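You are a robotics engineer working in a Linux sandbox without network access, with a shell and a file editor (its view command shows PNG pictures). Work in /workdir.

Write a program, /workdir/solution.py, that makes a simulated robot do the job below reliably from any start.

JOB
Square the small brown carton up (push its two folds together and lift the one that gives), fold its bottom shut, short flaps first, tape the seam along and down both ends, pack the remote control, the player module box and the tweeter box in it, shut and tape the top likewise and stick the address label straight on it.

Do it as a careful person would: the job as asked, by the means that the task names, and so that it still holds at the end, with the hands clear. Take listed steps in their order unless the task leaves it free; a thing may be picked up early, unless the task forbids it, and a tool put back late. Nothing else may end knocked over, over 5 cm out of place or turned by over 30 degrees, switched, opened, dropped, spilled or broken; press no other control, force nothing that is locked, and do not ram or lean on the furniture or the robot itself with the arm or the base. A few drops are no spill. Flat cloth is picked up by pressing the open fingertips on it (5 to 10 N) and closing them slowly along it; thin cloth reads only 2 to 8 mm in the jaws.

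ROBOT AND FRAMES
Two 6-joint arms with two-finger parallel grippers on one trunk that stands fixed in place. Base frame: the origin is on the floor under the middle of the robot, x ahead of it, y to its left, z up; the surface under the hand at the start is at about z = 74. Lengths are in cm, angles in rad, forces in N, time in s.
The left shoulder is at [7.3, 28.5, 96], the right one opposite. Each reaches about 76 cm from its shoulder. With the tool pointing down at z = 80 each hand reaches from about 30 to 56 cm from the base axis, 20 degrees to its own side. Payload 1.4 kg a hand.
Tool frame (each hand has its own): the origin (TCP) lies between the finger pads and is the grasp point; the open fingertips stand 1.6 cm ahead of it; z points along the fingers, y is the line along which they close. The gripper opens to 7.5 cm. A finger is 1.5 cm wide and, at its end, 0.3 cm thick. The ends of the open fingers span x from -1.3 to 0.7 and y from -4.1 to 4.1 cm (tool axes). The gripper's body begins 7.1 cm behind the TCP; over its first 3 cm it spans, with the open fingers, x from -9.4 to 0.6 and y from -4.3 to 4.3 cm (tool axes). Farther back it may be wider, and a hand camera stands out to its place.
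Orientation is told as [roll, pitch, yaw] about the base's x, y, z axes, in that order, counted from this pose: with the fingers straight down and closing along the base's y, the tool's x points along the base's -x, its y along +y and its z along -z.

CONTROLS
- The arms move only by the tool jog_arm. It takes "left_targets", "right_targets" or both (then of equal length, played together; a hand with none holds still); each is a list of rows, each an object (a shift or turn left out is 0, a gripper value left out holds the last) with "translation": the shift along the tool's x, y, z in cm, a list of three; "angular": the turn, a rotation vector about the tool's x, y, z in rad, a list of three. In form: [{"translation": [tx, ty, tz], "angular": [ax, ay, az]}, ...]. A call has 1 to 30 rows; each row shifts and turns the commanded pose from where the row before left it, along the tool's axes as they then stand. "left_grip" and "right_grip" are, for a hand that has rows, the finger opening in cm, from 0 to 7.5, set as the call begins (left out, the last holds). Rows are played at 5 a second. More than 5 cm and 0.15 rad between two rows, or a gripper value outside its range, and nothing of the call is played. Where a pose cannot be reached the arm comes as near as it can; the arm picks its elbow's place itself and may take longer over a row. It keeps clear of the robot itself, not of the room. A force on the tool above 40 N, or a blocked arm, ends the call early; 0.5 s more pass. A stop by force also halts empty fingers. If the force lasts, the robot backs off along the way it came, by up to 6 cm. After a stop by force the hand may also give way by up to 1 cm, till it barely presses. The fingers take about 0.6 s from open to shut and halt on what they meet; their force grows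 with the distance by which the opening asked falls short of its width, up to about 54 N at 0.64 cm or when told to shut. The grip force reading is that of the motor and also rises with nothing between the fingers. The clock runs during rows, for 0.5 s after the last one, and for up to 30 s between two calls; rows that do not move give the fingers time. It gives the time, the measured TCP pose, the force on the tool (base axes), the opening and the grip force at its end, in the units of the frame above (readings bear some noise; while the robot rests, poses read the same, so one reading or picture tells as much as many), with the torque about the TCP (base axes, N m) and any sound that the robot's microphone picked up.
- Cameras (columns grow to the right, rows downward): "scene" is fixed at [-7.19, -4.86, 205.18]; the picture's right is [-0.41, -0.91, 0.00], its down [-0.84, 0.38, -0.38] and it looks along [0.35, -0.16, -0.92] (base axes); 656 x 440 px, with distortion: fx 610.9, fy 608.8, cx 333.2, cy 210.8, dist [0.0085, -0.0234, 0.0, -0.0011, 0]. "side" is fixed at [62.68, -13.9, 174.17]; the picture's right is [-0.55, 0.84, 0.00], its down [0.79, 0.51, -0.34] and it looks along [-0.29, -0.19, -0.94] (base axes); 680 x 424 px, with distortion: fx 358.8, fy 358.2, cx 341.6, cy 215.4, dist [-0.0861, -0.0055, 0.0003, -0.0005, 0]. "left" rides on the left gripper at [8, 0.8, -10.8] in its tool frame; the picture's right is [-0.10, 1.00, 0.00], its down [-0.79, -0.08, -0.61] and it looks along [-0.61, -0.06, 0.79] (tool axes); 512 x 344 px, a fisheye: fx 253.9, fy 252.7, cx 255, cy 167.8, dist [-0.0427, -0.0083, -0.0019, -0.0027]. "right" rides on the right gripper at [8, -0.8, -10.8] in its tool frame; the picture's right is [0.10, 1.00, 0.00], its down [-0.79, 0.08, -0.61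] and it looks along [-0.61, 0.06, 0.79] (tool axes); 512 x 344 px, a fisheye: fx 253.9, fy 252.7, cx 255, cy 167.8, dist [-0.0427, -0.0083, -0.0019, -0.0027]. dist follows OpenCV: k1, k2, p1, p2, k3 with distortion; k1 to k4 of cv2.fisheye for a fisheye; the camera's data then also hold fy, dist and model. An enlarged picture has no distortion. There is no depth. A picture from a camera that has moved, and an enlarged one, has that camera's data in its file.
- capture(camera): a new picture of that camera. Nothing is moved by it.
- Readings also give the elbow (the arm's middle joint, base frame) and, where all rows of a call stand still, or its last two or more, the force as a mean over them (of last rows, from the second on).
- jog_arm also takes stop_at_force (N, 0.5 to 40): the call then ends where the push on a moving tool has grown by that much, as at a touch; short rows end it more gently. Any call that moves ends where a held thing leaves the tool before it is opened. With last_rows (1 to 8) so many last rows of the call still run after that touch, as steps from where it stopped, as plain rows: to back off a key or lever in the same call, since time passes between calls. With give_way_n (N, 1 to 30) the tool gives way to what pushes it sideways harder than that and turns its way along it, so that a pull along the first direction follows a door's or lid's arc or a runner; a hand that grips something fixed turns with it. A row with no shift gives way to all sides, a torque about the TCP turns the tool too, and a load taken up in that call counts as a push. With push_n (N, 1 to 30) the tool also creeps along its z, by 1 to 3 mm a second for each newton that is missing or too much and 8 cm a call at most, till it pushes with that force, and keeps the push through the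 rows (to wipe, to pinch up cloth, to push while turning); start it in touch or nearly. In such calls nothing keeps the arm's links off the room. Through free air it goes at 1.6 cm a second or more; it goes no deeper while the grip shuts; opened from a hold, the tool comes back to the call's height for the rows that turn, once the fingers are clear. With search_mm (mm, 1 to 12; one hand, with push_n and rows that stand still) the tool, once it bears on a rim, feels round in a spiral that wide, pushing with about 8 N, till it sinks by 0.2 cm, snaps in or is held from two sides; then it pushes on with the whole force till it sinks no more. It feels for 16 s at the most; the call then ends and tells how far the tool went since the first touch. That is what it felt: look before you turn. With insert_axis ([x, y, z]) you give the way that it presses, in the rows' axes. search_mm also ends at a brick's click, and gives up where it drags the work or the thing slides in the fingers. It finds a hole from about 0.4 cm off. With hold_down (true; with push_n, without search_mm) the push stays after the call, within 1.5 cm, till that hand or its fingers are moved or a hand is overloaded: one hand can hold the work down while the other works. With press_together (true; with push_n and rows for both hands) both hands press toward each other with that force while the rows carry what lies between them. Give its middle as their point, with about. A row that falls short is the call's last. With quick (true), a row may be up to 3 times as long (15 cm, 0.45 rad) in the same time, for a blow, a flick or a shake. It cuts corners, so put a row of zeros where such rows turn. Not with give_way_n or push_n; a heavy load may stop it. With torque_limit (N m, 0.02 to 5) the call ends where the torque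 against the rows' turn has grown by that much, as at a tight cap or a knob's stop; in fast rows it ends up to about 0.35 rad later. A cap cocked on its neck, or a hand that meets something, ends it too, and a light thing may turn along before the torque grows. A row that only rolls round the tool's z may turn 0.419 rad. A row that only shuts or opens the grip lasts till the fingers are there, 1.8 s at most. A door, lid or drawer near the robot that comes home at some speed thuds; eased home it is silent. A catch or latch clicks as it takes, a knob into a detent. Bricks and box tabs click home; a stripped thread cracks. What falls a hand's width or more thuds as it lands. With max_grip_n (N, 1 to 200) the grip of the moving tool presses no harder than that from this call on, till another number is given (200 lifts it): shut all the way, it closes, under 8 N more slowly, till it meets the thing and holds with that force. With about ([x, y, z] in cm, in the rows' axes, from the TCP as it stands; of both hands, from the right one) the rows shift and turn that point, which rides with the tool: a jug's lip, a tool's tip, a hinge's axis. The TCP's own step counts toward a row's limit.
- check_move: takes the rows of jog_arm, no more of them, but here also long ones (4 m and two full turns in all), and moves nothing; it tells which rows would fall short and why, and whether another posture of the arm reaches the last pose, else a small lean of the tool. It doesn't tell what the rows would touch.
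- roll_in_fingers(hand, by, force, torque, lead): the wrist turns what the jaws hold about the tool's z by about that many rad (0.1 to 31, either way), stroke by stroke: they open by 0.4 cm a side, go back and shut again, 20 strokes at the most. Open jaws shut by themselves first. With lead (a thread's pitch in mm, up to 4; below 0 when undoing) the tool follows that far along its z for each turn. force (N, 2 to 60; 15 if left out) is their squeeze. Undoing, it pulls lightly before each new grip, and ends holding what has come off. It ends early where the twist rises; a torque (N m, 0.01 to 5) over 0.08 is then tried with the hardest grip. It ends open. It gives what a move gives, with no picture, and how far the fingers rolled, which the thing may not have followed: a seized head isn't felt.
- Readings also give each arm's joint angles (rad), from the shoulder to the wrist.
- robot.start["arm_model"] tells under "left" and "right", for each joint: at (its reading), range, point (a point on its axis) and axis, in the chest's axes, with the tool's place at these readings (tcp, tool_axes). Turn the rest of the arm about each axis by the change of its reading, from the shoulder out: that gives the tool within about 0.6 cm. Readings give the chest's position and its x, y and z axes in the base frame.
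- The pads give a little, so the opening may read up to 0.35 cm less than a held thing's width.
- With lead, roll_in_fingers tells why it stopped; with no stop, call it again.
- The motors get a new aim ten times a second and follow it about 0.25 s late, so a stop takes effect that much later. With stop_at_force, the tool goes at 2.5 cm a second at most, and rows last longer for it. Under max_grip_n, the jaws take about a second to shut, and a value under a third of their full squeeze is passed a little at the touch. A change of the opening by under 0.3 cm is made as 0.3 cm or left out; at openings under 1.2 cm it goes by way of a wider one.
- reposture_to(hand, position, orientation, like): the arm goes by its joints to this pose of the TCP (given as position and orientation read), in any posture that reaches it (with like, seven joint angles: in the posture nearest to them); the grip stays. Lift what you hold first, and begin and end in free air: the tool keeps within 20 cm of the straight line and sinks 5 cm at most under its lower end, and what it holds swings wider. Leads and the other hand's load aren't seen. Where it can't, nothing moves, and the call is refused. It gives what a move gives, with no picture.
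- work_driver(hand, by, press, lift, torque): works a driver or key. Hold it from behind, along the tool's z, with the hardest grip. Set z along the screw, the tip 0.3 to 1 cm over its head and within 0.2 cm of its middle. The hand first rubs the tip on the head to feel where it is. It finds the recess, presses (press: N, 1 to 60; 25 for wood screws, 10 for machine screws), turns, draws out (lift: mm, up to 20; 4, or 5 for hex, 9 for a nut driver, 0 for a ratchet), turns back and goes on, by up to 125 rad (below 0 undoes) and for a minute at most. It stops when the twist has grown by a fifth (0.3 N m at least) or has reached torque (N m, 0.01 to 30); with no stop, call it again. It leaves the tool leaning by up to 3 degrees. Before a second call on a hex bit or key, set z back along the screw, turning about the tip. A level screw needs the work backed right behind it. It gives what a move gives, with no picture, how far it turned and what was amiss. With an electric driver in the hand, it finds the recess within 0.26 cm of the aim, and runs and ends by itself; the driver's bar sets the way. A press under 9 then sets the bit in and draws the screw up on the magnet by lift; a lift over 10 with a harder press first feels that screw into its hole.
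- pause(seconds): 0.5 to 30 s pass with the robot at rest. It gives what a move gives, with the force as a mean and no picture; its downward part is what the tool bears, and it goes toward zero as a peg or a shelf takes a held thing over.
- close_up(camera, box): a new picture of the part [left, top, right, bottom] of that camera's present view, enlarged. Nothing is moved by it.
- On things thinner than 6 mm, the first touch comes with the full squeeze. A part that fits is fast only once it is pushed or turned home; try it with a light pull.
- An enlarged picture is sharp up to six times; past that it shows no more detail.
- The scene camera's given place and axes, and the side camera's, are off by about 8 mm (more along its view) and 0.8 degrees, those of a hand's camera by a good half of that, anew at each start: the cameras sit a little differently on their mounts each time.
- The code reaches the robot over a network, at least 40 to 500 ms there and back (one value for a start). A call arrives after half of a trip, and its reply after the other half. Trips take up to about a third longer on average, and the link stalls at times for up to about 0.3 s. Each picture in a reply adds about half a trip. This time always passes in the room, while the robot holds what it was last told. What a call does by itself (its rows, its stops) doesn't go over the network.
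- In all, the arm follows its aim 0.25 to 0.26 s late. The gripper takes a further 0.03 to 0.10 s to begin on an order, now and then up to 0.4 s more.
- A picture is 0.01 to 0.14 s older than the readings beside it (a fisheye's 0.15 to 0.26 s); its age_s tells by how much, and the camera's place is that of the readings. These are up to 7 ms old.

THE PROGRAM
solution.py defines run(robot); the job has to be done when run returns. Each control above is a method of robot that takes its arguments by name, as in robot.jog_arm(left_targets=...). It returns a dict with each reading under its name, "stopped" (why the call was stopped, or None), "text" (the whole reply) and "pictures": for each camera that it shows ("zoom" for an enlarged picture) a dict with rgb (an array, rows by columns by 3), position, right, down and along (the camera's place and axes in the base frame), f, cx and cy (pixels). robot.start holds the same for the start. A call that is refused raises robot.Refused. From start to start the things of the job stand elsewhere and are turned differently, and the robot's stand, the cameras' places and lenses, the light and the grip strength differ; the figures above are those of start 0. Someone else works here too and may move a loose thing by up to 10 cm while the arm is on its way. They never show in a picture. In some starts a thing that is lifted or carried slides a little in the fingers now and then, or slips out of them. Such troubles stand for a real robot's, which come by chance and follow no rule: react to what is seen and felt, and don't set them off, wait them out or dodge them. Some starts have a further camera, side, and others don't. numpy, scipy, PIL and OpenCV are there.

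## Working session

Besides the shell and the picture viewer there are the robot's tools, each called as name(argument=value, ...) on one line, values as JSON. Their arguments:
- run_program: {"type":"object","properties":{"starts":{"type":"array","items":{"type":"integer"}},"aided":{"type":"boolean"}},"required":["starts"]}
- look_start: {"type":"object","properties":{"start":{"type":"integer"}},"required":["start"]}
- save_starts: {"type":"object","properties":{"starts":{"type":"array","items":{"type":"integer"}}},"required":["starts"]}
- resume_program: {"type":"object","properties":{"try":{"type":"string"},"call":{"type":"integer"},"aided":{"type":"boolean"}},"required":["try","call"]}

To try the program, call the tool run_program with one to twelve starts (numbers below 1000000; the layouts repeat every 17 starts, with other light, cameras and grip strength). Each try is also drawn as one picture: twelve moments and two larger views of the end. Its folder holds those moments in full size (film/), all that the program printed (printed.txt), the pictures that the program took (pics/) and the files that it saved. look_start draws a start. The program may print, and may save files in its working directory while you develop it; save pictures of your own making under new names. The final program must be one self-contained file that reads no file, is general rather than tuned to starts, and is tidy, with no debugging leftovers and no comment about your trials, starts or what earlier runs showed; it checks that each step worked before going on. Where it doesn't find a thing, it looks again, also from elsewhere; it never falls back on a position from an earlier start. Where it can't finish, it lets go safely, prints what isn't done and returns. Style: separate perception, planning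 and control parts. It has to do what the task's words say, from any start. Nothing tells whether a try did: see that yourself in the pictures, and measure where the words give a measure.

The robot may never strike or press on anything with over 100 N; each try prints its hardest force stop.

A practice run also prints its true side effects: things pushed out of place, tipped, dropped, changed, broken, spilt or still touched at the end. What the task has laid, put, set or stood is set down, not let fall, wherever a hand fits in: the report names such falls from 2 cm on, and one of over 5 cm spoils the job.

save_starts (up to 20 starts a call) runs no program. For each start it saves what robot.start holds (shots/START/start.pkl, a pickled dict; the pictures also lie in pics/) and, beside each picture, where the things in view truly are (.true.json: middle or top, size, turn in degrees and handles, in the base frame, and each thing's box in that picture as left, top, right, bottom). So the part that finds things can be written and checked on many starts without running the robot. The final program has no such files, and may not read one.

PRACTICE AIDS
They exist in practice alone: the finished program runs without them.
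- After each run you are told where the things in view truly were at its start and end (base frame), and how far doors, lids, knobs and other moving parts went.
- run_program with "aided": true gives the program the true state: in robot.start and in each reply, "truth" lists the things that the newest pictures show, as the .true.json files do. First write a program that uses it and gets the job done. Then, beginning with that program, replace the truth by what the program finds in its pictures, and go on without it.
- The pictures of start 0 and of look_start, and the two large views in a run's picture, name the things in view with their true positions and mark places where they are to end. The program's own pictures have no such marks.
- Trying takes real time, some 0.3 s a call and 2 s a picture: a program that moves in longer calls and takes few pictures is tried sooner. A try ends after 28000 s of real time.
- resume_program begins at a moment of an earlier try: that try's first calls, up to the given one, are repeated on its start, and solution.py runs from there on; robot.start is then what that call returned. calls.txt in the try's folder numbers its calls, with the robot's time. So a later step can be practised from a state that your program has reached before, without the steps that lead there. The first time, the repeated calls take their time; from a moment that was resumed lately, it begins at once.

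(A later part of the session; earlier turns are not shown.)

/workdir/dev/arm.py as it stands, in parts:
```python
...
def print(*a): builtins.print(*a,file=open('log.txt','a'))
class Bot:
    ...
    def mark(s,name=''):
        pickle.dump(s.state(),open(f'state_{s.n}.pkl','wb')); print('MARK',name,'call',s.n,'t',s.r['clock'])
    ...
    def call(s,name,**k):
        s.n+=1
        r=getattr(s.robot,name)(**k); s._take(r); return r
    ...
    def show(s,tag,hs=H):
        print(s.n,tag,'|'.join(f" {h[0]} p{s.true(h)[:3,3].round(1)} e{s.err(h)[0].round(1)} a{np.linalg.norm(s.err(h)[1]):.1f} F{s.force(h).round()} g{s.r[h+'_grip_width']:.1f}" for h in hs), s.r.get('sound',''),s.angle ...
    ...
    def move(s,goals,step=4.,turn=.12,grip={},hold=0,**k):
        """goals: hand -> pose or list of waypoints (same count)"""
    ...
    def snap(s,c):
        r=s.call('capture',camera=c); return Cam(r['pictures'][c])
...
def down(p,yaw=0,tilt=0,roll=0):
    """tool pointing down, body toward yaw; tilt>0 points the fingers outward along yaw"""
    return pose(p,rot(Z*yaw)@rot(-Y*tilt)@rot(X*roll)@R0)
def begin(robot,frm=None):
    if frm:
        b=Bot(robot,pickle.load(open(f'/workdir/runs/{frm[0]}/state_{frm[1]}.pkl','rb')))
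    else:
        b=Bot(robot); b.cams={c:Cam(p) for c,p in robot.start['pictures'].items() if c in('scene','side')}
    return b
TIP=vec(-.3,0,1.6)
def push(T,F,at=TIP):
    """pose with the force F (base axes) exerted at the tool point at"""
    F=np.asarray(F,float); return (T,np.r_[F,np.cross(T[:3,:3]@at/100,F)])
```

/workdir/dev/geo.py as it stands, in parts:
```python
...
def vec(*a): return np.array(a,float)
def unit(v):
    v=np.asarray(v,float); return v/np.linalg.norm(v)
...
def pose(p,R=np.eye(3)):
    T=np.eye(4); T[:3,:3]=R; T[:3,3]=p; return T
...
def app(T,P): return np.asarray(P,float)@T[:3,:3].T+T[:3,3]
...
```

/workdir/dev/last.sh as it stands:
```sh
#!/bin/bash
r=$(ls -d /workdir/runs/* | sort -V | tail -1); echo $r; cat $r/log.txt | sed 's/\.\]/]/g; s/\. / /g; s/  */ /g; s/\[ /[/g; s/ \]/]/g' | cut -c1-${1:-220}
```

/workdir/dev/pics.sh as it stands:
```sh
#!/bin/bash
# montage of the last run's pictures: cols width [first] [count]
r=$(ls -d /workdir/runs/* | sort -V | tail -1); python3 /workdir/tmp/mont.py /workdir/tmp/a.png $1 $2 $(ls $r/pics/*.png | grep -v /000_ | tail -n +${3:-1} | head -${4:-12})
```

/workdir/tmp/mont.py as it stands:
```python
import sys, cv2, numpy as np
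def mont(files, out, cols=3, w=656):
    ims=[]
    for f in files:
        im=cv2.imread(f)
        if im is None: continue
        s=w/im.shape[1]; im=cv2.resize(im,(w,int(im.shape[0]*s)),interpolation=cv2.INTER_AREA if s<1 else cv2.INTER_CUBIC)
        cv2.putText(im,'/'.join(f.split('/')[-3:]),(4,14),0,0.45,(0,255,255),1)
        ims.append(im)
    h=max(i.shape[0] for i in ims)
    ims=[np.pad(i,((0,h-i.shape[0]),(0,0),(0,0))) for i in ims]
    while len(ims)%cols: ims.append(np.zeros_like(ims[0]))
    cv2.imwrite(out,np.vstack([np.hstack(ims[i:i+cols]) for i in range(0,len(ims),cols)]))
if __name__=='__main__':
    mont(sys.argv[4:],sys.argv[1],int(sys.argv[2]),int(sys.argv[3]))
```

View /workdir/tmp/a.png

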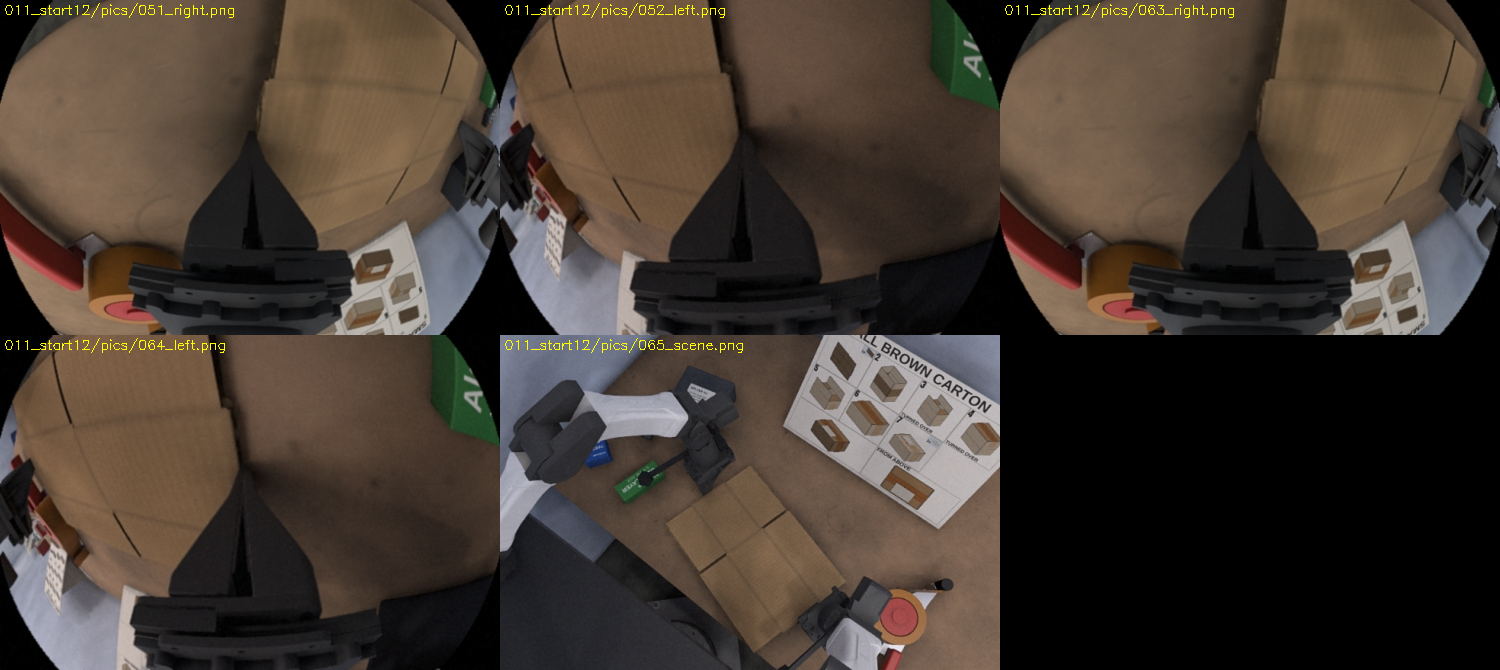

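```bash
cd /workdir; cat > solution.py <<'E'
import sys; sys.path.insert(0,'/workdir/dev'); sys.dont_write_bytecode=True
from arm import *
FROM=('008_start12',30)
def frame(b):
    t=b.truth['C back wall']; ax=np.array(t['axis']); v=-unit([ax[0],ax[1],0]); u=np.cross(v,Z)
    return pose(vec(*t['centre'][:2],74)-14*u,np.column_stack([u,v,Z]))
def run(robot):
    b=begin(robot,FROM)
    for k,(ll,lr,zl,zr) in enumerate([(0,0,.3,.2),(.4,0,.3,.2),(.15,.15,.3,.2),(.6,.6,.3,1.0),(0,.4,.3,.2),(.6,.6,.6,.7)]):
        F=frame(b); u,v=F[:3,0],F[:3,1]; yaw=np.arctan2(v[1],v[0])
        def tip(h,uu,zz):
            R=down([0,0,0],yaw,.0,{'left':-ll,'right':lr}[h])[:3,:3]; p=app(F,[uu,0,zz])
            return pose(p-R@TIP,R)
        b.move({'left':tip('left',-12,4),'right':tip('right',26,4)},grip={h:0 for h in H})
        b.move({'left':tip('left',-11.8,zl),'right':tip('right',25.8,zr)},step=1)
        if k==0:
            for h in H: b.call('close_up',camera=h,box=[170,40,340,160])
        b.move({'left':tip('left',-10.2,zl),'right':tip('right',24.2,zr)},step=.5); b.show(f'near {k}')
        for f,dz in((5,0),(10,0),(16,0),(16,1),(23,1),(30,1)):
            b.move({'left':push(tip('left',-10.9,zl),f*u-Z),'right':push(tip('right',24.9,zr+dz),-f*u-.5*Z)},step=.6)
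            if b.truth['C left wall']['now']>4: break
        b.show(f'{f} N'); print(b.truth['C right wall']['centre'])
        if b.truth['C left wall']['now']>4: break
        b.move({'left':push(tip('left',-10.9,zl),10*u),'right':push(tip('right',24.9,zr),-10*u)},step=1)
        b.move({'left':push(tip('left',-11.9,zl+.3),0*u),'right':push(tip('right',25.9,zr+.3),0*u)},step=1)
    b.mark('gave')
    b.snap('right'); b.snap('left'); b.snap('scene')
E
python3 dev/dry.py 12 | tail -3
```

```text
Traceback (most recent call last):
  File "/workdir/dev/dry.py", line 28, in <module>
    g['run'](Fake(int(sys.argv[1]),f and f'/workdir/runs/{f[0]}/state_{f[1]}.pkl'))
    ~~~~~~~~^^^^^^^^^^^^^^^^^^^^^^^^^^^^^^^^^^^^^^^^^^^^^^^^^^^^^^^^^^^^^^^^^^^^^^^
  File "/workdir/solution.py", line 22, in run
    b.show(f'{f} N'); print(b.truth['C right wall']['centre'])
                            ~~~~~~~^^^^^^^^^^^^^^^^
KeyError: 'C right wall'
```

resume_program(try="008_start12", call=30, aided=true)

```text
start 12: the program ran to its end; ended at 100 s after 25 calls; force stops 0; side effects: pk carton is still touched; pk carton back is still touched; picture: runs/012_start12/film.png
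truly, at the start (base frame, cm): remote control middle [46.0, 34.4, 74.9], turned -169.0 degrees; small brown carton inside top [45.6, 2.7, 81.3], turned -110.0 degrees; player module box middle [35.8, 23.0, 75.4], turned 163.0 degrees; tweeter box middle [35.4, 35.7, 75.8], turned 145.0 degrees; address label middle [55.7, 22.3, 81.5], turned -79.0 degrees; small brown carton back bottom flap middle [37.0, -9.1, 75.1], turned to 0.0 degrees (shut 90.0, open 0.0); small brown carton right bottom flap middle [36.4, -12.1, 74.4], turned to -0.0 degrees (shut 90.0, open 0.0); small brown carton front bottom flap middle [41.7, 4.1, 74.2], turned to 0.0 degrees (shut 90.0, open 0.0); small brown carton left bottom flap middle [43.1, 6.8, 74.8], turned to 0.0 degrees (shut 90.0, open 0.0); small brown carton back wall middle [44.9, -11.9, 75.1], turned to 178.0 degrees (shut 90.0, open 0.0); small brown carton left wall middle [50.6, 4.1, 74.8], turned to 2.0 degrees (shut 90.0, open 0.0); label feeder middle [58.9, 22.9, 77.7], turned -79.0 degrees; small brown carton back top flap middle [52.8, -14.7, 75.1], turned to 0.0 degrees (shut 90.0, open 0.0); small brown carton front top flap middle [57.5, -1.5, 74.2], turned to 0.0 degrees (shut 90.0, open 0.0); small brown carton left top flap middle [58.2, 1.4, 74.8], turned to 0.0 degrees (shut 90.0, open 0.0); red tape gun middle [39.8, -39.8, 76.9], turned 7.0 degrees
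truly, at the end (base frame, cm): small brown carton middle [39.7, 0.0, 74.2], turned -106.0 degrees; remote control middle [46.0, 34.4, 74.9], turned -169.0 degrees; small brown carton inside top [35.6, 1.2, 81.3], turned -106.0 degrees; player module box middle [35.8, 23.0, 75.4], turned 163.0 degrees; tweeter box middle [35.4, 35.7, 75.8], turned 145.0 degrees; address label middle [55.7, 22.3, 81.5], turned -79.0 degrees; small brown carton right wall middle [34.9, -16.3, 74.9], turned to 6.1 degrees (shut 90.0, open 0.0); small brown carton left wall middle [40.5, 2.9, 75.3], turned to 6.1 degrees (shut 90.0, open 0.0); small brown carton back wall middle [35.7, -13.4, 76.1], turned to 173.9 degrees (shut 90.0, open 0.0); small brown carton right bottom flap middle [27.2, -14.1, 74.9], turned to -0.1 degrees (shut 90.0, open 0.0); small brown carton left bottom flap middle [32.9, 5.2, 75.3], turned to 0.0 degrees (shut 90.0, open 0.0); small brown carton left top flap middle [48.2, 0.6, 75.3], turned to 0.0 degrees (shut 90.0, open 0.0); small brown carton back bottom flap middle [27.7, -11.0, 76.0], turned to 0.5 degrees (shut 90.0, open 0.0); small brown carton front bottom flap middle [31.6, 2.3, 74.2], turned to 0.1 degrees (shut 90.0, open 0.0); small brown carton back top flap middle [43.8, -15.7, 76.1], turned to 0.0 degrees (shut 90.0, open 0.0); small brown carton front top flap middle [47.7, -2.4, 74.2], turned to 0.0 degrees (shut 90.0, open 0.0)
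truly, parts that move: small brown carton back bottom flap turns from 90 (shut) to 0 (open) degrees: 0 at the start, 0 to 0.5 on the way, 0.5 at the end; small brown carton right bottom flap turns from 90 (shut) to 0 (open) degrees: -0 at the start, -0.1 to -0 on the way, -0.1 at the end; small brown carton front bottom flap turns from 90 (shut) to 0 (open) degrees: 0 at the start, 0 to 0.1 on the way, 0.1 at the end; small brown carton left bottom flap turns from 90 (shut) to 0 (open) degrees: 0 at the start, 0 to 0 on the way, 0 at the end; small brown carton back wall turns from 90 (shut) to 0 (open) degrees: 178 at the start, 173.9 to 178 on the way, 173.9 at the end; small brown carton left wall turns from 90 (shut) to 0 (open) degrees: 2 at the start, 2 to 6.1 on the way, 6.1 at the end; small brown carton back top flap turns from 90 (shut) to 0 (open) degrees: 0 at the start, 0 to 0 on the way, 0 at the end; small brown carton front top flap turns from 90 (shut) to 0 (open) degrees: 0 at the start, 0 to 0 on the way, 0 at the end
```

```bash
cd /workdir; dev/last.sh; dev/pics.sh 3 560 2
```

```text
/workdir/runs/012_start12
35 near 0 l p[42.8 9.3 76] e[0.2 0 0.1] a0.3 F[-4 2 0] g0.0| r p[31.7 -23.5 75.7] e[0.1 -0.1 -0.1] a0.3 F[-5 -1 1] g0.0 Lw=2 Rw=2
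41 30 N l p[42.3 8 76] e[-0.5 -1.9 0.1] a3.8 F[8 26 1] g0.0| r p[32.3 -22.5 76.8] e[1 1.5 -0] a4.6 F[-9 -25 -0] g0.0 Lw=2 Rw=2
[34.4, -16.6, 75.1]
46 near 1 l p[42.7 10 75.9] e[0.2 -0 0.1] a0.2 F[-1 2 -2] g0.0| r p[32 -23.4 75.7] e[0.1 -0.1 -0.1] a0.4 F[-1 -0 1] g0.0 Lw=2 Rw=2
52 30 N l p[42 9 76] e[-0.7 -1.8 0.2] a3.4 F[11 26 0] g0.0| r p[32.9 -22.3 76.9] e[1.2 1.7 0.1] a5.4 F[-6 -24 1] g0.0 Lw=6 Rw=6
[34.9, -16.3, 74.9]
MARK gave call 52 t 98.4
```

View /workdir/tmp/a.png

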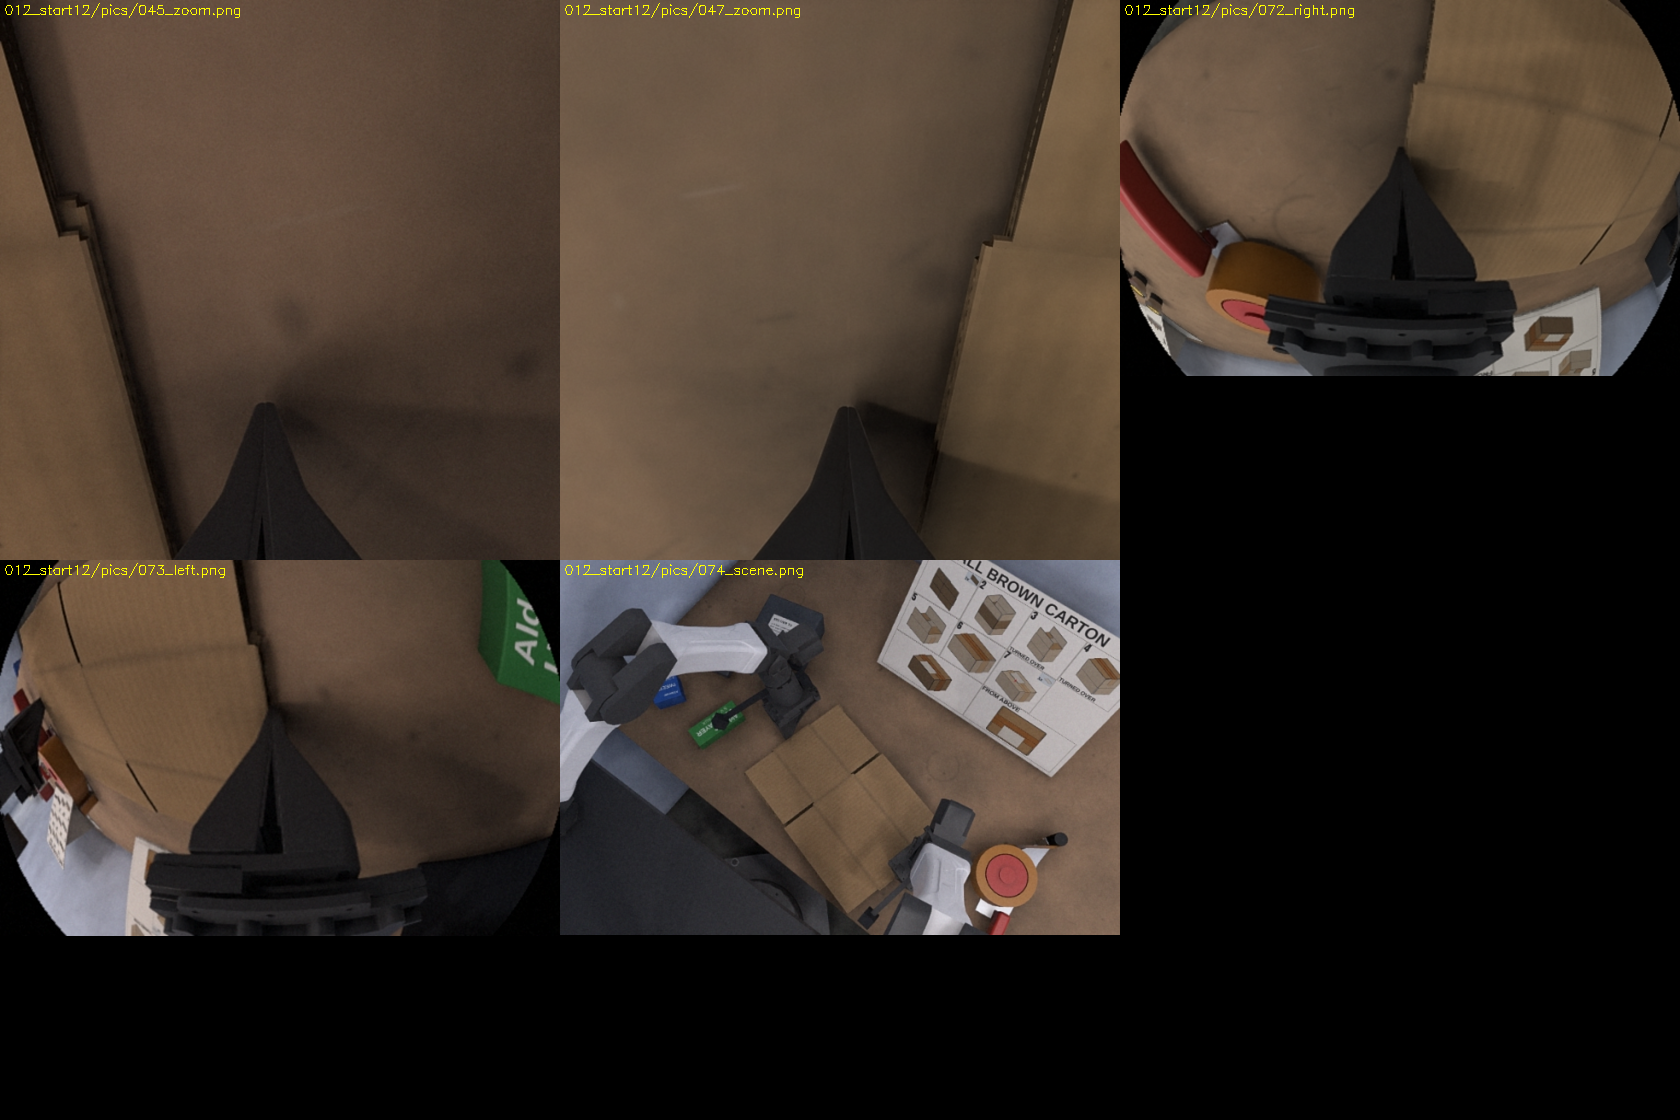

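```bash
cd /workdir; ls; ls dev tmp runs 2>/dev/null; cat dev/arm.py
```

```text
dev
pics
runs
shots
solution.py
start0
tmp
dev:
arm.py
dcal.py
dry.py
geo.py
last.sh
pics.sh

runs:
002_start12
005_start12
006_start12
007_start12
008_start12
009_start12
010_start12
011_start12
012_start12

tmp:
M.pkl
a.png
b.png
cal1.py
cal2.py
cg.py
col.py
dry
kid.py
lay.py
layouts.pkl
maps.py
mont.py
obs.pkl
import numpy as np, pickle, os
from geo import *
np.set_printoptions(precision=2,suppress=True,linewidth=200)
H=('left','right'); K=vec(80,80,80,10,10,10)
import builtins
def print(*a): builtins.print(*a,file=open('log.txt','a'))
class Bot:
    def __init__(s,robot,state=None):
        s.robot=robot; s.n=0; s.r=dict(robot.start); s.truth={}; s.log=[]
        s.cmd={}; s.off={h:np.zeros(6) for h in H}; s.bias={h:np.eye(4) for h in H}; s.aim={}; s.w={h:np.zeros(6) for h in H}
        if state: s.__dict__.update(state)
        else:
            for h in H: s.cmd[h]=s.read(h); s.aim[h]=s.read(h)
        s._take(robot.start)
    def state(s): return {k:v for k,v in s.__dict__.items() if k not in('robot','log')}
    def mark(s,name=''):
        pickle.dump(s.state(),open(f'state_{s.n}.pkl','wb')); print('MARK',name,'call',s.n,'t',s.r['clock'])
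    def _take(s,r):
        if 'left_position' in r: s.r={k:v for k,v in r.items() if k!='pictures'}
        s.fresh={t['name'].replace('small brown carton','C').strip():t for t in r.get('truth',[])}; s.truth.update(s.fresh)
    def call(s,name,**k):
        s.n+=1
        r=getattr(s.robot,name)(**k); s._take(r); return r
    def read(s,h): return pose(s.r[h+'_position'],rpy2R(s.r[h+'_orientation']))
    def true(s,h): return fk(h,ik(h,s.read(h))[0]+s.off[h])
    def tocmd(s,h,T,w=None):
        q,m=ik(h,T)
        if m<-.02:
            if getattr(s,'warned',-1)!=s.n: print(s.n,'UNREACHABLE',h,T[:3,3],q,round(m,2)); s.warned=s.n
            return inv(s.bias[h])@s.read(h)@inv(s.true(h))@T
        return inv(s.bias[h])@fk(h,q-s.off[h]+s.flex(h,q,w))
    def flex(s,h,q,w):
        if w is None: return 0
        d=jac(h,q).T@w/K
        if np.abs((q+d)[3:5]).max()>1.53 and getattr(s,'warned',-1)!=s.n: print(s.n,'FLEX LIMIT',h,q+d); s.warned=s.n
        return d
    def learn(s,h,g=.5):
        D=inv(s.bias[h]@s.cmd[h])@s.read(h); s.bias[h]=s.bias[h]@s.cmd[h]@interp(np.eye(4),D,g)@inv(s.cmd[h])
    def angles(s):
        nm=lambda k:''.join('K' if w=='back' else w[0].upper() if i==0 else w[0] for i,w in enumerate(k.split()[1:3]))
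        return ' '.join(f"{nm(k)}={t['now']:.0f}" for k,t in sorted(s.truth.items()) if 'now' in t and k in s.fresh and abs(t['now'])>.6 and 'back wall' not in k)
    def q(s,h): return canon(h,s.r[h+'_joint angles'])
    def force(s,h): return np.array(s.r[h+'_ft_force'])
    def err(s,h):
        A=s.true(h); B=s.aim[h]; return A[:3,3]-B[:3,3], np.degrees(rotvec(A[:3,:3]@B[:3,:3].T))
    def show(s,tag,hs=H):
        print(s.n,tag,'|'.join(f" {h[0]} p{s.true(h)[:3,3].round(1)} e{s.err(h)[0].round(1)} a{np.linalg.norm(s.err(h)[1]):.1f} F{s.force(h).round()} g{s.r[h+'_grip_width']:.1f}" for h in hs), s.r.get('sound',''),s.angles())
    def play(s,paths,grip={},**k):
        """paths: hand -> list of poses, one a row"""
        n=max(len(p) for p in paths.values()); r=None
        for i in range(0,n,30):
            a=dict(k); way={}
            for h,p in paths.items():
                p=list(p)+[p[-1]]*(n-len(p)); rows=[]
                way[h]=[s.cmd[h]]
                for T in p[i:i+30]:
                    if isinstance(T,tuple): T,s.w[h]=T
                    s.aim[h]=T; T=s.tocmd(h,T,s.w[h]); way[h].append(T)
                    D=inv(s.cmd[h])@T; s.cmd[h]=T
                    rows.append({'translation':D[:3,3].tolist(),'angular':rotvec(D[:3,:3]).tolist()})
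                a[h+'_targets']=rows
                if h in grip: a[h+'_grip']=grip[h]
            r=s.call('jog_arm',**a)
            if not r['stopped']: pickle.dump({h:(s.bias[h]@s.cmd[h],s.read(h),r[h+'_ft_force'],r[h+'_torque']) for h in H},open('hist.pkl','ab'))
            if r['stopped']:
                for h in paths:
                    now=inv(s.bias[h])@s.read(h); C=[interp(A,B,x) for A,B in zip(way[h],way[h][1:]) for x in np.linspace(0,1,11)]
                    s.cmd[h]=min(C,key=lambda T:np.linalg.norm(T[:3,3]-now[:3,3])+10*np.linalg.norm(T[:3,:3]-now[:3,:3]))
                    q=ik(h,s.bias[h]@s.cmd[h])[0]+s.off[h]; s.aim[h]=fk(h,q-s.flex(h,ik(h,s.true(h))[0],s.w[h]))
                print('STOP',r['stopped'][:90])
                break
        return r
    def move(s,goals,step=4.,turn=.12,grip={},hold=0,**k):
        """goals: hand -> pose or list of waypoints (same count)"""
        goals={h:(g if isinstance(g,list) else [g]) for h,g in goals.items()}
        cur={h:(s.aim[h],s.w[h]) for h in goals}; paths={h:[] for h in goals}
        for i in range(max(len(g) for g in goals.values())):
            nx={h:g[min(i,len(g)-1)] for h,g in goals.items()}
            nx={h:g if isinstance(g,tuple) else (g,cur[h][1]) for h,g in nx.items()}
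            n=1
            for h in goals:
                A,B=s.tocmd(h,*cur[h]),s.tocmd(h,*nx[h])
                n=max(n,int(np.ceil(max(np.linalg.norm(A[:3,3]-B[:3,3])/step,np.linalg.norm(rotvec(A[:3,:3].T@B[:3,:3]))/turn)-1e-6)))
            for h in goals: paths[h]+=[(interp(cur[h][0],nx[h][0],x),cur[h][1]*(1-x)+nx[h][1]*x) for x in np.arange(1,n+1)/n]
            cur=nx
        for h in goals: paths[h]+=[cur[h]]*hold
        return s.play(paths,grip,**k)
    def grip(s,h,w,**k): return s.play({h:[s.aim[h]]*2},{h:w},**k)
    def repose(s,h,T):
        q,m=ik(h,T)
        r=s.call('reposture_to',hand=h,position=T[:3,3].tolist(),orientation=R2rpy(T[:3,:3]).tolist(),like=[float(x) for x in uncanon(h,q)]); s.cmd[h]=inv(s.bias[h])@T; s.aim[h]=s.true(h); return r
    def snap(s,c):
        r=s.call('capture',camera=c); return Cam(r['pictures'][c])
    def zoom(s,c,P,rad):
        cam=Cam(s.robot.start['pictures'][c]) if not hasattr(s,'cams') else s.cams[c]
        uv=cam.project(P); w=rad*cam.fx/np.linalg.norm(P-cam.T[:3,3]); Hh,W=cam.rgb.shape[:2]
        b=[max(0,uv[0]-w*1.3),max(0,uv[1]-w),min(W,uv[0]+w*1.3),min(Hh,uv[1]+w)]
        r=s.call('close_up',camera=c,box=[int(x) for x in b]); return Cam(r['pictures']['zoom'])
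def down(p,yaw=0,tilt=0,roll=0):
    """tool pointing down, body toward yaw; tilt>0 points the fingers outward along yaw"""
    return pose(p,rot(Z*yaw)@rot(-Y*tilt)@rot(X*roll)@R0)
def begin(robot,frm=None):
    if frm:
        b=Bot(robot,pickle.load(open(f'/workdir/runs/{frm[0]}/state_{frm[1]}.pkl','rb')))
    else:
        b=Bot(robot); b.cams={c:Cam(p) for c,p in robot.start['pictures'].items() if c in('scene','side')}
    return b
TIP=vec(-.3,0,1.6)
def push(T,F,at=TIP):
    """pose with the force F (base axes) exerted at the tool point at"""
    F=np.asarray(F,float); return (T,np.r_[F,np.cross(T[:3,:3]@at/100,F)])
```

```bash
cd /workdir; cat dev/geo.py; cat solution.py; cat dev/last.sh dev/pics.sh dev/dry.py
```

```text
import numpy as np, cv2
from scipy.spatial.transform import Rotation as Rot
X,Y,Z=np.eye(3)
R0=np.diag([-1.,1.,-1.])
def vec(*a): return np.array(a,float)
def unit(v):
    v=np.asarray(v,float); return v/np.linalg.norm(v)
def rot(v): return cv2.Rodrigues(np.asarray(v,float))[0]
def rotvec(R): return Rot.from_matrix(R).as_rotvec()
def pose(p,R=np.eye(3)):
    T=np.eye(4); T[:3,:3]=R; T[:3,3]=p; return T
def inv(T): return pose(-T[:3,:3].T@T[:3,3],T[:3,:3].T)
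def app(T,P): return np.asarray(P,float)@T[:3,:3].T+T[:3,3]
def rpy2R(o): return Rot.from_euler('xyz',o).as_matrix()@R0
def R2rpy(R): return Rot.from_matrix(R@R0).as_euler('xyz')
def tool(z,x):
    z=unit(z); x=np.asarray(x,float); x=unit(x-z*(x@z)); return np.column_stack([x,np.cross(z,x),z])
def hdir(a): return vec(np.cos(a),np.sin(a),0)
def interp(A,B,s): return pose(A[:3,3]*(1-s)+B[:3,3]*s, A[:3,:3]@rot(s*rotvec(A[:3,:3].T@B[:3,:3])))
BASE={'left':vec(6,30,96),'right':vec(6,-30,96)}
SIGN={'left':-1,'right':1}
LO=vec(-2.583,-1.536,0.035,-1.536,0.035,-2.059); HI=vec(3.019,2.059,3.054,1.536,3.107,2.059)
# canonical joints: yaw (ccw), shoulder, elbow, wrist pitch, wrist yaw (0 straight), roll
def chain(h,q):
    """frames of links"""
    F=[]
    T=pose(BASE[h],rot(Z*q[0])); F.append(T)
    T=T@pose([2,0,0],rot(Y*q[1])); F.append(T)
    T=T@pose([0,0,26.4],rot(Y*q[2])); F.append(T)
    T=T@pose([-6,0,24.5],rot(Y*q[3])); F.append(T)
    T=T@pose([0,0,7.4],rot(X*q[4])); F.append(T)
    T=T@pose([0,0,3.55],rot(Z*q[5])); F.append(T)
    F.append(T@pose([4.4,0,13.08]))
    return F
def fk(h,q): return chain(h,q)[-1]
def canon(h,j):
    s=SIGN[h]
    return vec(s*j[0],j[1],j[3],j[4],s*(j[5]-np.pi/2),s*j[6])
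def uncanon(h,q):
    s=SIGN[h]
    return [s*q[0],q[1],0,q[2],q[3],s*q[4]+np.pi/2,s*q[5]]
class Cam:
    def __init__(s,p):
        s.rgb=p.get('rgb'); s.T=pose(np.array(p['position'],float),np.column_stack([p['right'],p['down'],p['along']]))
        u,_,vt=np.linalg.svd(s.T[:3,:3]); s.T[:3,:3]=u@vt
        s.fx=p['f']; s.fy=p.get('fy',p['f']); s.cx=p['cx']; s.cy=p['cy']
        s.fish=p.get('model')=='fisheye'; s.dist=np.array(p.get('dist',np.zeros(5)),float)
    def project(s,P,T=None):
        T=s.T if T is None else T
        Q=(np.asarray(P,float)-T[:3,3])@T[:3,:3]; k=s.dist
        x,y,z=Q[...,0],Q[...,1],Q[...,2]
        if s.fish:
            r=np.hypot(x,y)+1e-12; t=np.arctan2(r,z); t2=t*t
            d=t*(1+t2*(k[0]+t2*(k[1]+t2*(k[2]+t2*k[3]))))/r
            a,b=x*d,y*d
        else:
            z=np.maximum(z,1e-3); x=x/z;y=y/z; r2=np.minimum(x*x+y*y,2.5); d=1+r2*(k[0]+r2*(k[1]+r2*k[4]))
            a=x*d+2*k[2]*x*y+k[3]*(r2+2*x*x); b=y*d+k[2]*(r2+2*y*y)+2*k[3]*x*y
        return np.stack([s.fx*a+s.cx,s.fy*b+s.cy],-1)
    def rays(s,uv,T=None):
        T=s.T if T is None else T
        uv=np.asarray(uv,float); a=(uv[...,0]-s.cx)/s.fx; b=(uv[...,1]-s.cy)/s.fy; k=s.dist
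        if s.fish:
            d=np.hypot(a,b)+1e-12; t=d.copy()
            for _ in range(8):
                t2=t*t; t=d/(1+t2*(k[0]+t2*(k[1]+t2*(k[2]+t2*k[3]))))
            v=np.stack([a/d*np.sin(t),b/d*np.sin(t),np.cos(t)],-1)
        else:
            x,y=a,b
            for _ in range(8):
                r2=x*x+y*y; d=1+r2*(k[0]+r2*(k[1]+r2*k[4]))
                x,y=(a-2*k[2]*x*y-k[3]*(r2+2*x*x))/d,(b-k[2]*(r2+2*y*y)-2*k[3]*x*y)/d
            v=np.stack([x,y,np.ones_like(x)],-1); v/=np.linalg.norm(v,axis=-1,keepdims=True)
        return v@T[:3,:3].T
    def on_plane(s,uv,z,T=None):
        T=s.T if T is None else T
        d=s.rays(uv,T); return T[:3,3]+d*((z-T[2,3])/d[...,2:3])
def wrap(a): return (a+np.pi)%(2*np.pi)-np.pi
FORE=np.hypot(6,24.5); FA=np.arctan2(6,24.5)
def ik(h,T):
    """joint angles (front, elbow up, wrist unflipped) and margin to limits (negative: unreachable)"""
    R=T[:3,:3]; W=T[:3,3]-R@vec(4.4,0,16.63)-BASE[h]
    q0=np.arctan2(W[1],W[0]); c,s=np.cos(q0),np.sin(q0)
    M=np.array([[c,s,0],[-s,c,0],[0,0,1]])@R
    z=M[:,2]; q4=-np.arcsin(np.clip(z[1],-1,1)); pitch=np.arctan2(z[0],z[2])%(2*np.pi)
    if pitch>1.75*np.pi: pitch-=2*np.pi
    q5=np.arctan2(M[1,0],M[1,1])
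    r=np.hypot(W[0],W[1])-2-7.4*np.sin(pitch); d=W[2]-7.4*np.cos(pitch)
    D=np.hypot(r,d); ce=(D*D-26.4**2-FORE**2)/(2*26.4*FORE)
    e=np.arccos(np.clip(ce,-1,1))
    q1=np.arctan2(r,d)-np.arctan2(FORE*np.sin(e),26.4+FORE*np.cos(e)); q2=e+FA
    q=vec(q0,q1,q2,pitch-q1-q2,q4,q5)
    lim=np.array([[-2.583,-1.536,0.035,-1.536,-1.536,-2.059],[2.583,2.059,3.054,1.536,1.536,2.059]])
    m=min((q-lim[0]).min(),(lim[1]-q).min(),(26.4+FORE-D)/10)
    return q,m
def jac(h,q,p=None):
    """6x6 jacobian (m, rad) at point p (default TCP)"""
    F=chain(h,q); p=F[6][:3,3] if p is None else p
    ax=[F[0][:3,2],F[1][:3,1],F[2][:3,1],F[3][:3,1],F[4][:3,0],F[5][:3,2]]
    return np.array([np.r_[np.cross(a,p-f[:3,3])/100,a] for a,f in zip(ax,F)]).T
import sys; sys.path.insert(0,'/workdir/dev'); sys.dont_write_bytecode=True
from arm import *
FROM=('008_start12',30)
def frame(b):
    t=b.truth['C back wall']; ax=np.array(t['axis']); v=-unit([ax[0],ax[1],0]); u=np.cross(v,Z)
    return pose(vec(*t['centre'][:2],74)-14*u,np.column_stack([u,v,Z]))
def run(robot):
    b=begin(robot,FROM)
    for k,(ll,lr,zl,zr) in enumerate([(0,0,.3,.2),(.4,0,.3,.2),(.15,.15,.3,.2),(.6,.6,.3,1.0),(0,.4,.3,.2),(.6,.6,.6,.7)]):
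        F=frame(b); u,v=F[:3,0],F[:3,1]; yaw=np.arctan2(v[1],v[0])
        def tip(h,uu,zz):
            R=down([0,0,0],yaw,.0,{'left':-ll,'right':lr}[h])[:3,:3]; p=app(F,[uu,0,zz])
            return pose(p-R@TIP,R)
        b.move({'left':tip('left',-12,4),'right':tip('right',26,4)},grip={h:0 for h in H})
        b.move({'left':tip('left',-11.8,zl),'right':tip('right',25.8,zr)},step=1)
        if k==0:
            for h in H: b.call('close_up',camera=h,box=[170,40,340,160])
        b.move({'left':tip('left',-10.2,zl),'right':tip('right',24.2,zr)},step=.5); b.show(f'near {k}')
        for f,dz in((5,0),(10,0),(16,0),(16,1),(23,1),(30,1)):
            b.move({'left':push(tip('left',-10.9,zl),f*u-Z),'right':push(tip('right',24.9,zr+dz),-f*u-.5*Z)},step=.6)
            if b.truth['C left wall']['now']>4: break
        b.show(f'{f} N'); print(b.truth['C right wall']['centre'])
        if b.truth['C left wall']['now']>4: break
        b.move({'left':push(tip('left',-10.9,zl),10*u),'right':push(tip('right',24.9,zr),-10*u)},step=1)
        b.move({'left':push(tip('left',-11.9,zl+.3),0*u),'right':push(tip('right',25.9,zr+.3),0*u)},step=1)
    b.mark('gave')
    b.snap('right'); b.snap('left'); b.snap('scene')
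#!/bin/bash
r=$(ls -d /workdir/runs/* | sort -V | tail -1); echo $r; cat $r/log.txt | sed 's/\.\]/]/g; s/\. / /g; s/  */ /g; s/\[ /[/g; s/ \]/]/g' | cut -c1-${1:-220}
#!/bin/bash
# montage of the last run's pictures: cols width [first] [count]
r=$(ls -d /workdir/runs/* | sort -V | tail -1); python3 /workdir/tmp/mont.py /workdir/tmp/a.png $1 $2 $(ls $r/pics/*.png | grep -v /000_ | tail -n +${3:-1} | head -${4:-12})
import sys,pickle,json,glob,runpy,os
sys.path.insert(0,'/workdir/dev')
from geo import *
class Fake:
    class Refused(Exception): pass
    def __init__(s,n,frm=None):
        s.start=pickle.load(open(f'/workdir/shots/{n}/start.pkl','rb')); s.start['truth']=list(pickle.load(open('/workdir/tmp/M.pkl','rb'))[n%17].values())
        if frm: s.start.update(pickle.load(open(frm,'rb'))['r'])
        s.r={k:v for k,v in s.start.items() if k!='pictures'}; s.r['stopped']=None
        s.T={h:pose(s.r[h+'_position'],rpy2R(s.r[h+'_orientation'])) for h in('left','right')}
    def rep(s):
        for h,T in s.T.items(): s.r[h+'_position']=list(T[:3,3]); s.r[h+'_orientation']=list(R2rpy(T[:3,:3])); s.r[h+'_joint angles']=uncanon(h,ik(h,T)[0])
        return dict(s.r)
    def jog_arm(s,**k):
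        for h in s.T:
            for r in k.get(h+'_targets',[]):
                assert np.linalg.norm(r['translation'])<=5 and np.linalg.norm(r['angular'])<=.15,r
                s.T[h]=s.T[h]@pose(r['translation'],rot(r['angular']))
        return s.rep()
    def reposture_to(s,hand,position,orientation,like=None): s.T[hand]=pose(position,rpy2R(orientation)); return s.rep()
    def pause(s,**k): return s.rep()
    def capture(s,camera): return {'pictures':{camera:s.start['pictures'][camera]},'stopped':None}
    def close_up(s,camera,box): return {'pictures':{'zoom':s.start['pictures'][camera]},'stopped':None}
os.makedirs('/workdir/tmp/dry',exist_ok=True); os.chdir('/workdir/tmp/dry')
import dcal; dcal.calibrate=lambda h,d,F:(np.zeros(6),np.eye(4))
import arm; arm.print=print; arm.Bot.show=lambda *a,**k:None
g=runpy.run_path('/workdir/solution.py'); f=g.get('FROM')
g['run'](Fake(int(sys.argv[1]),f and f'/workdir/runs/{f[0]}/state_{f[1]}.pkl'))
```

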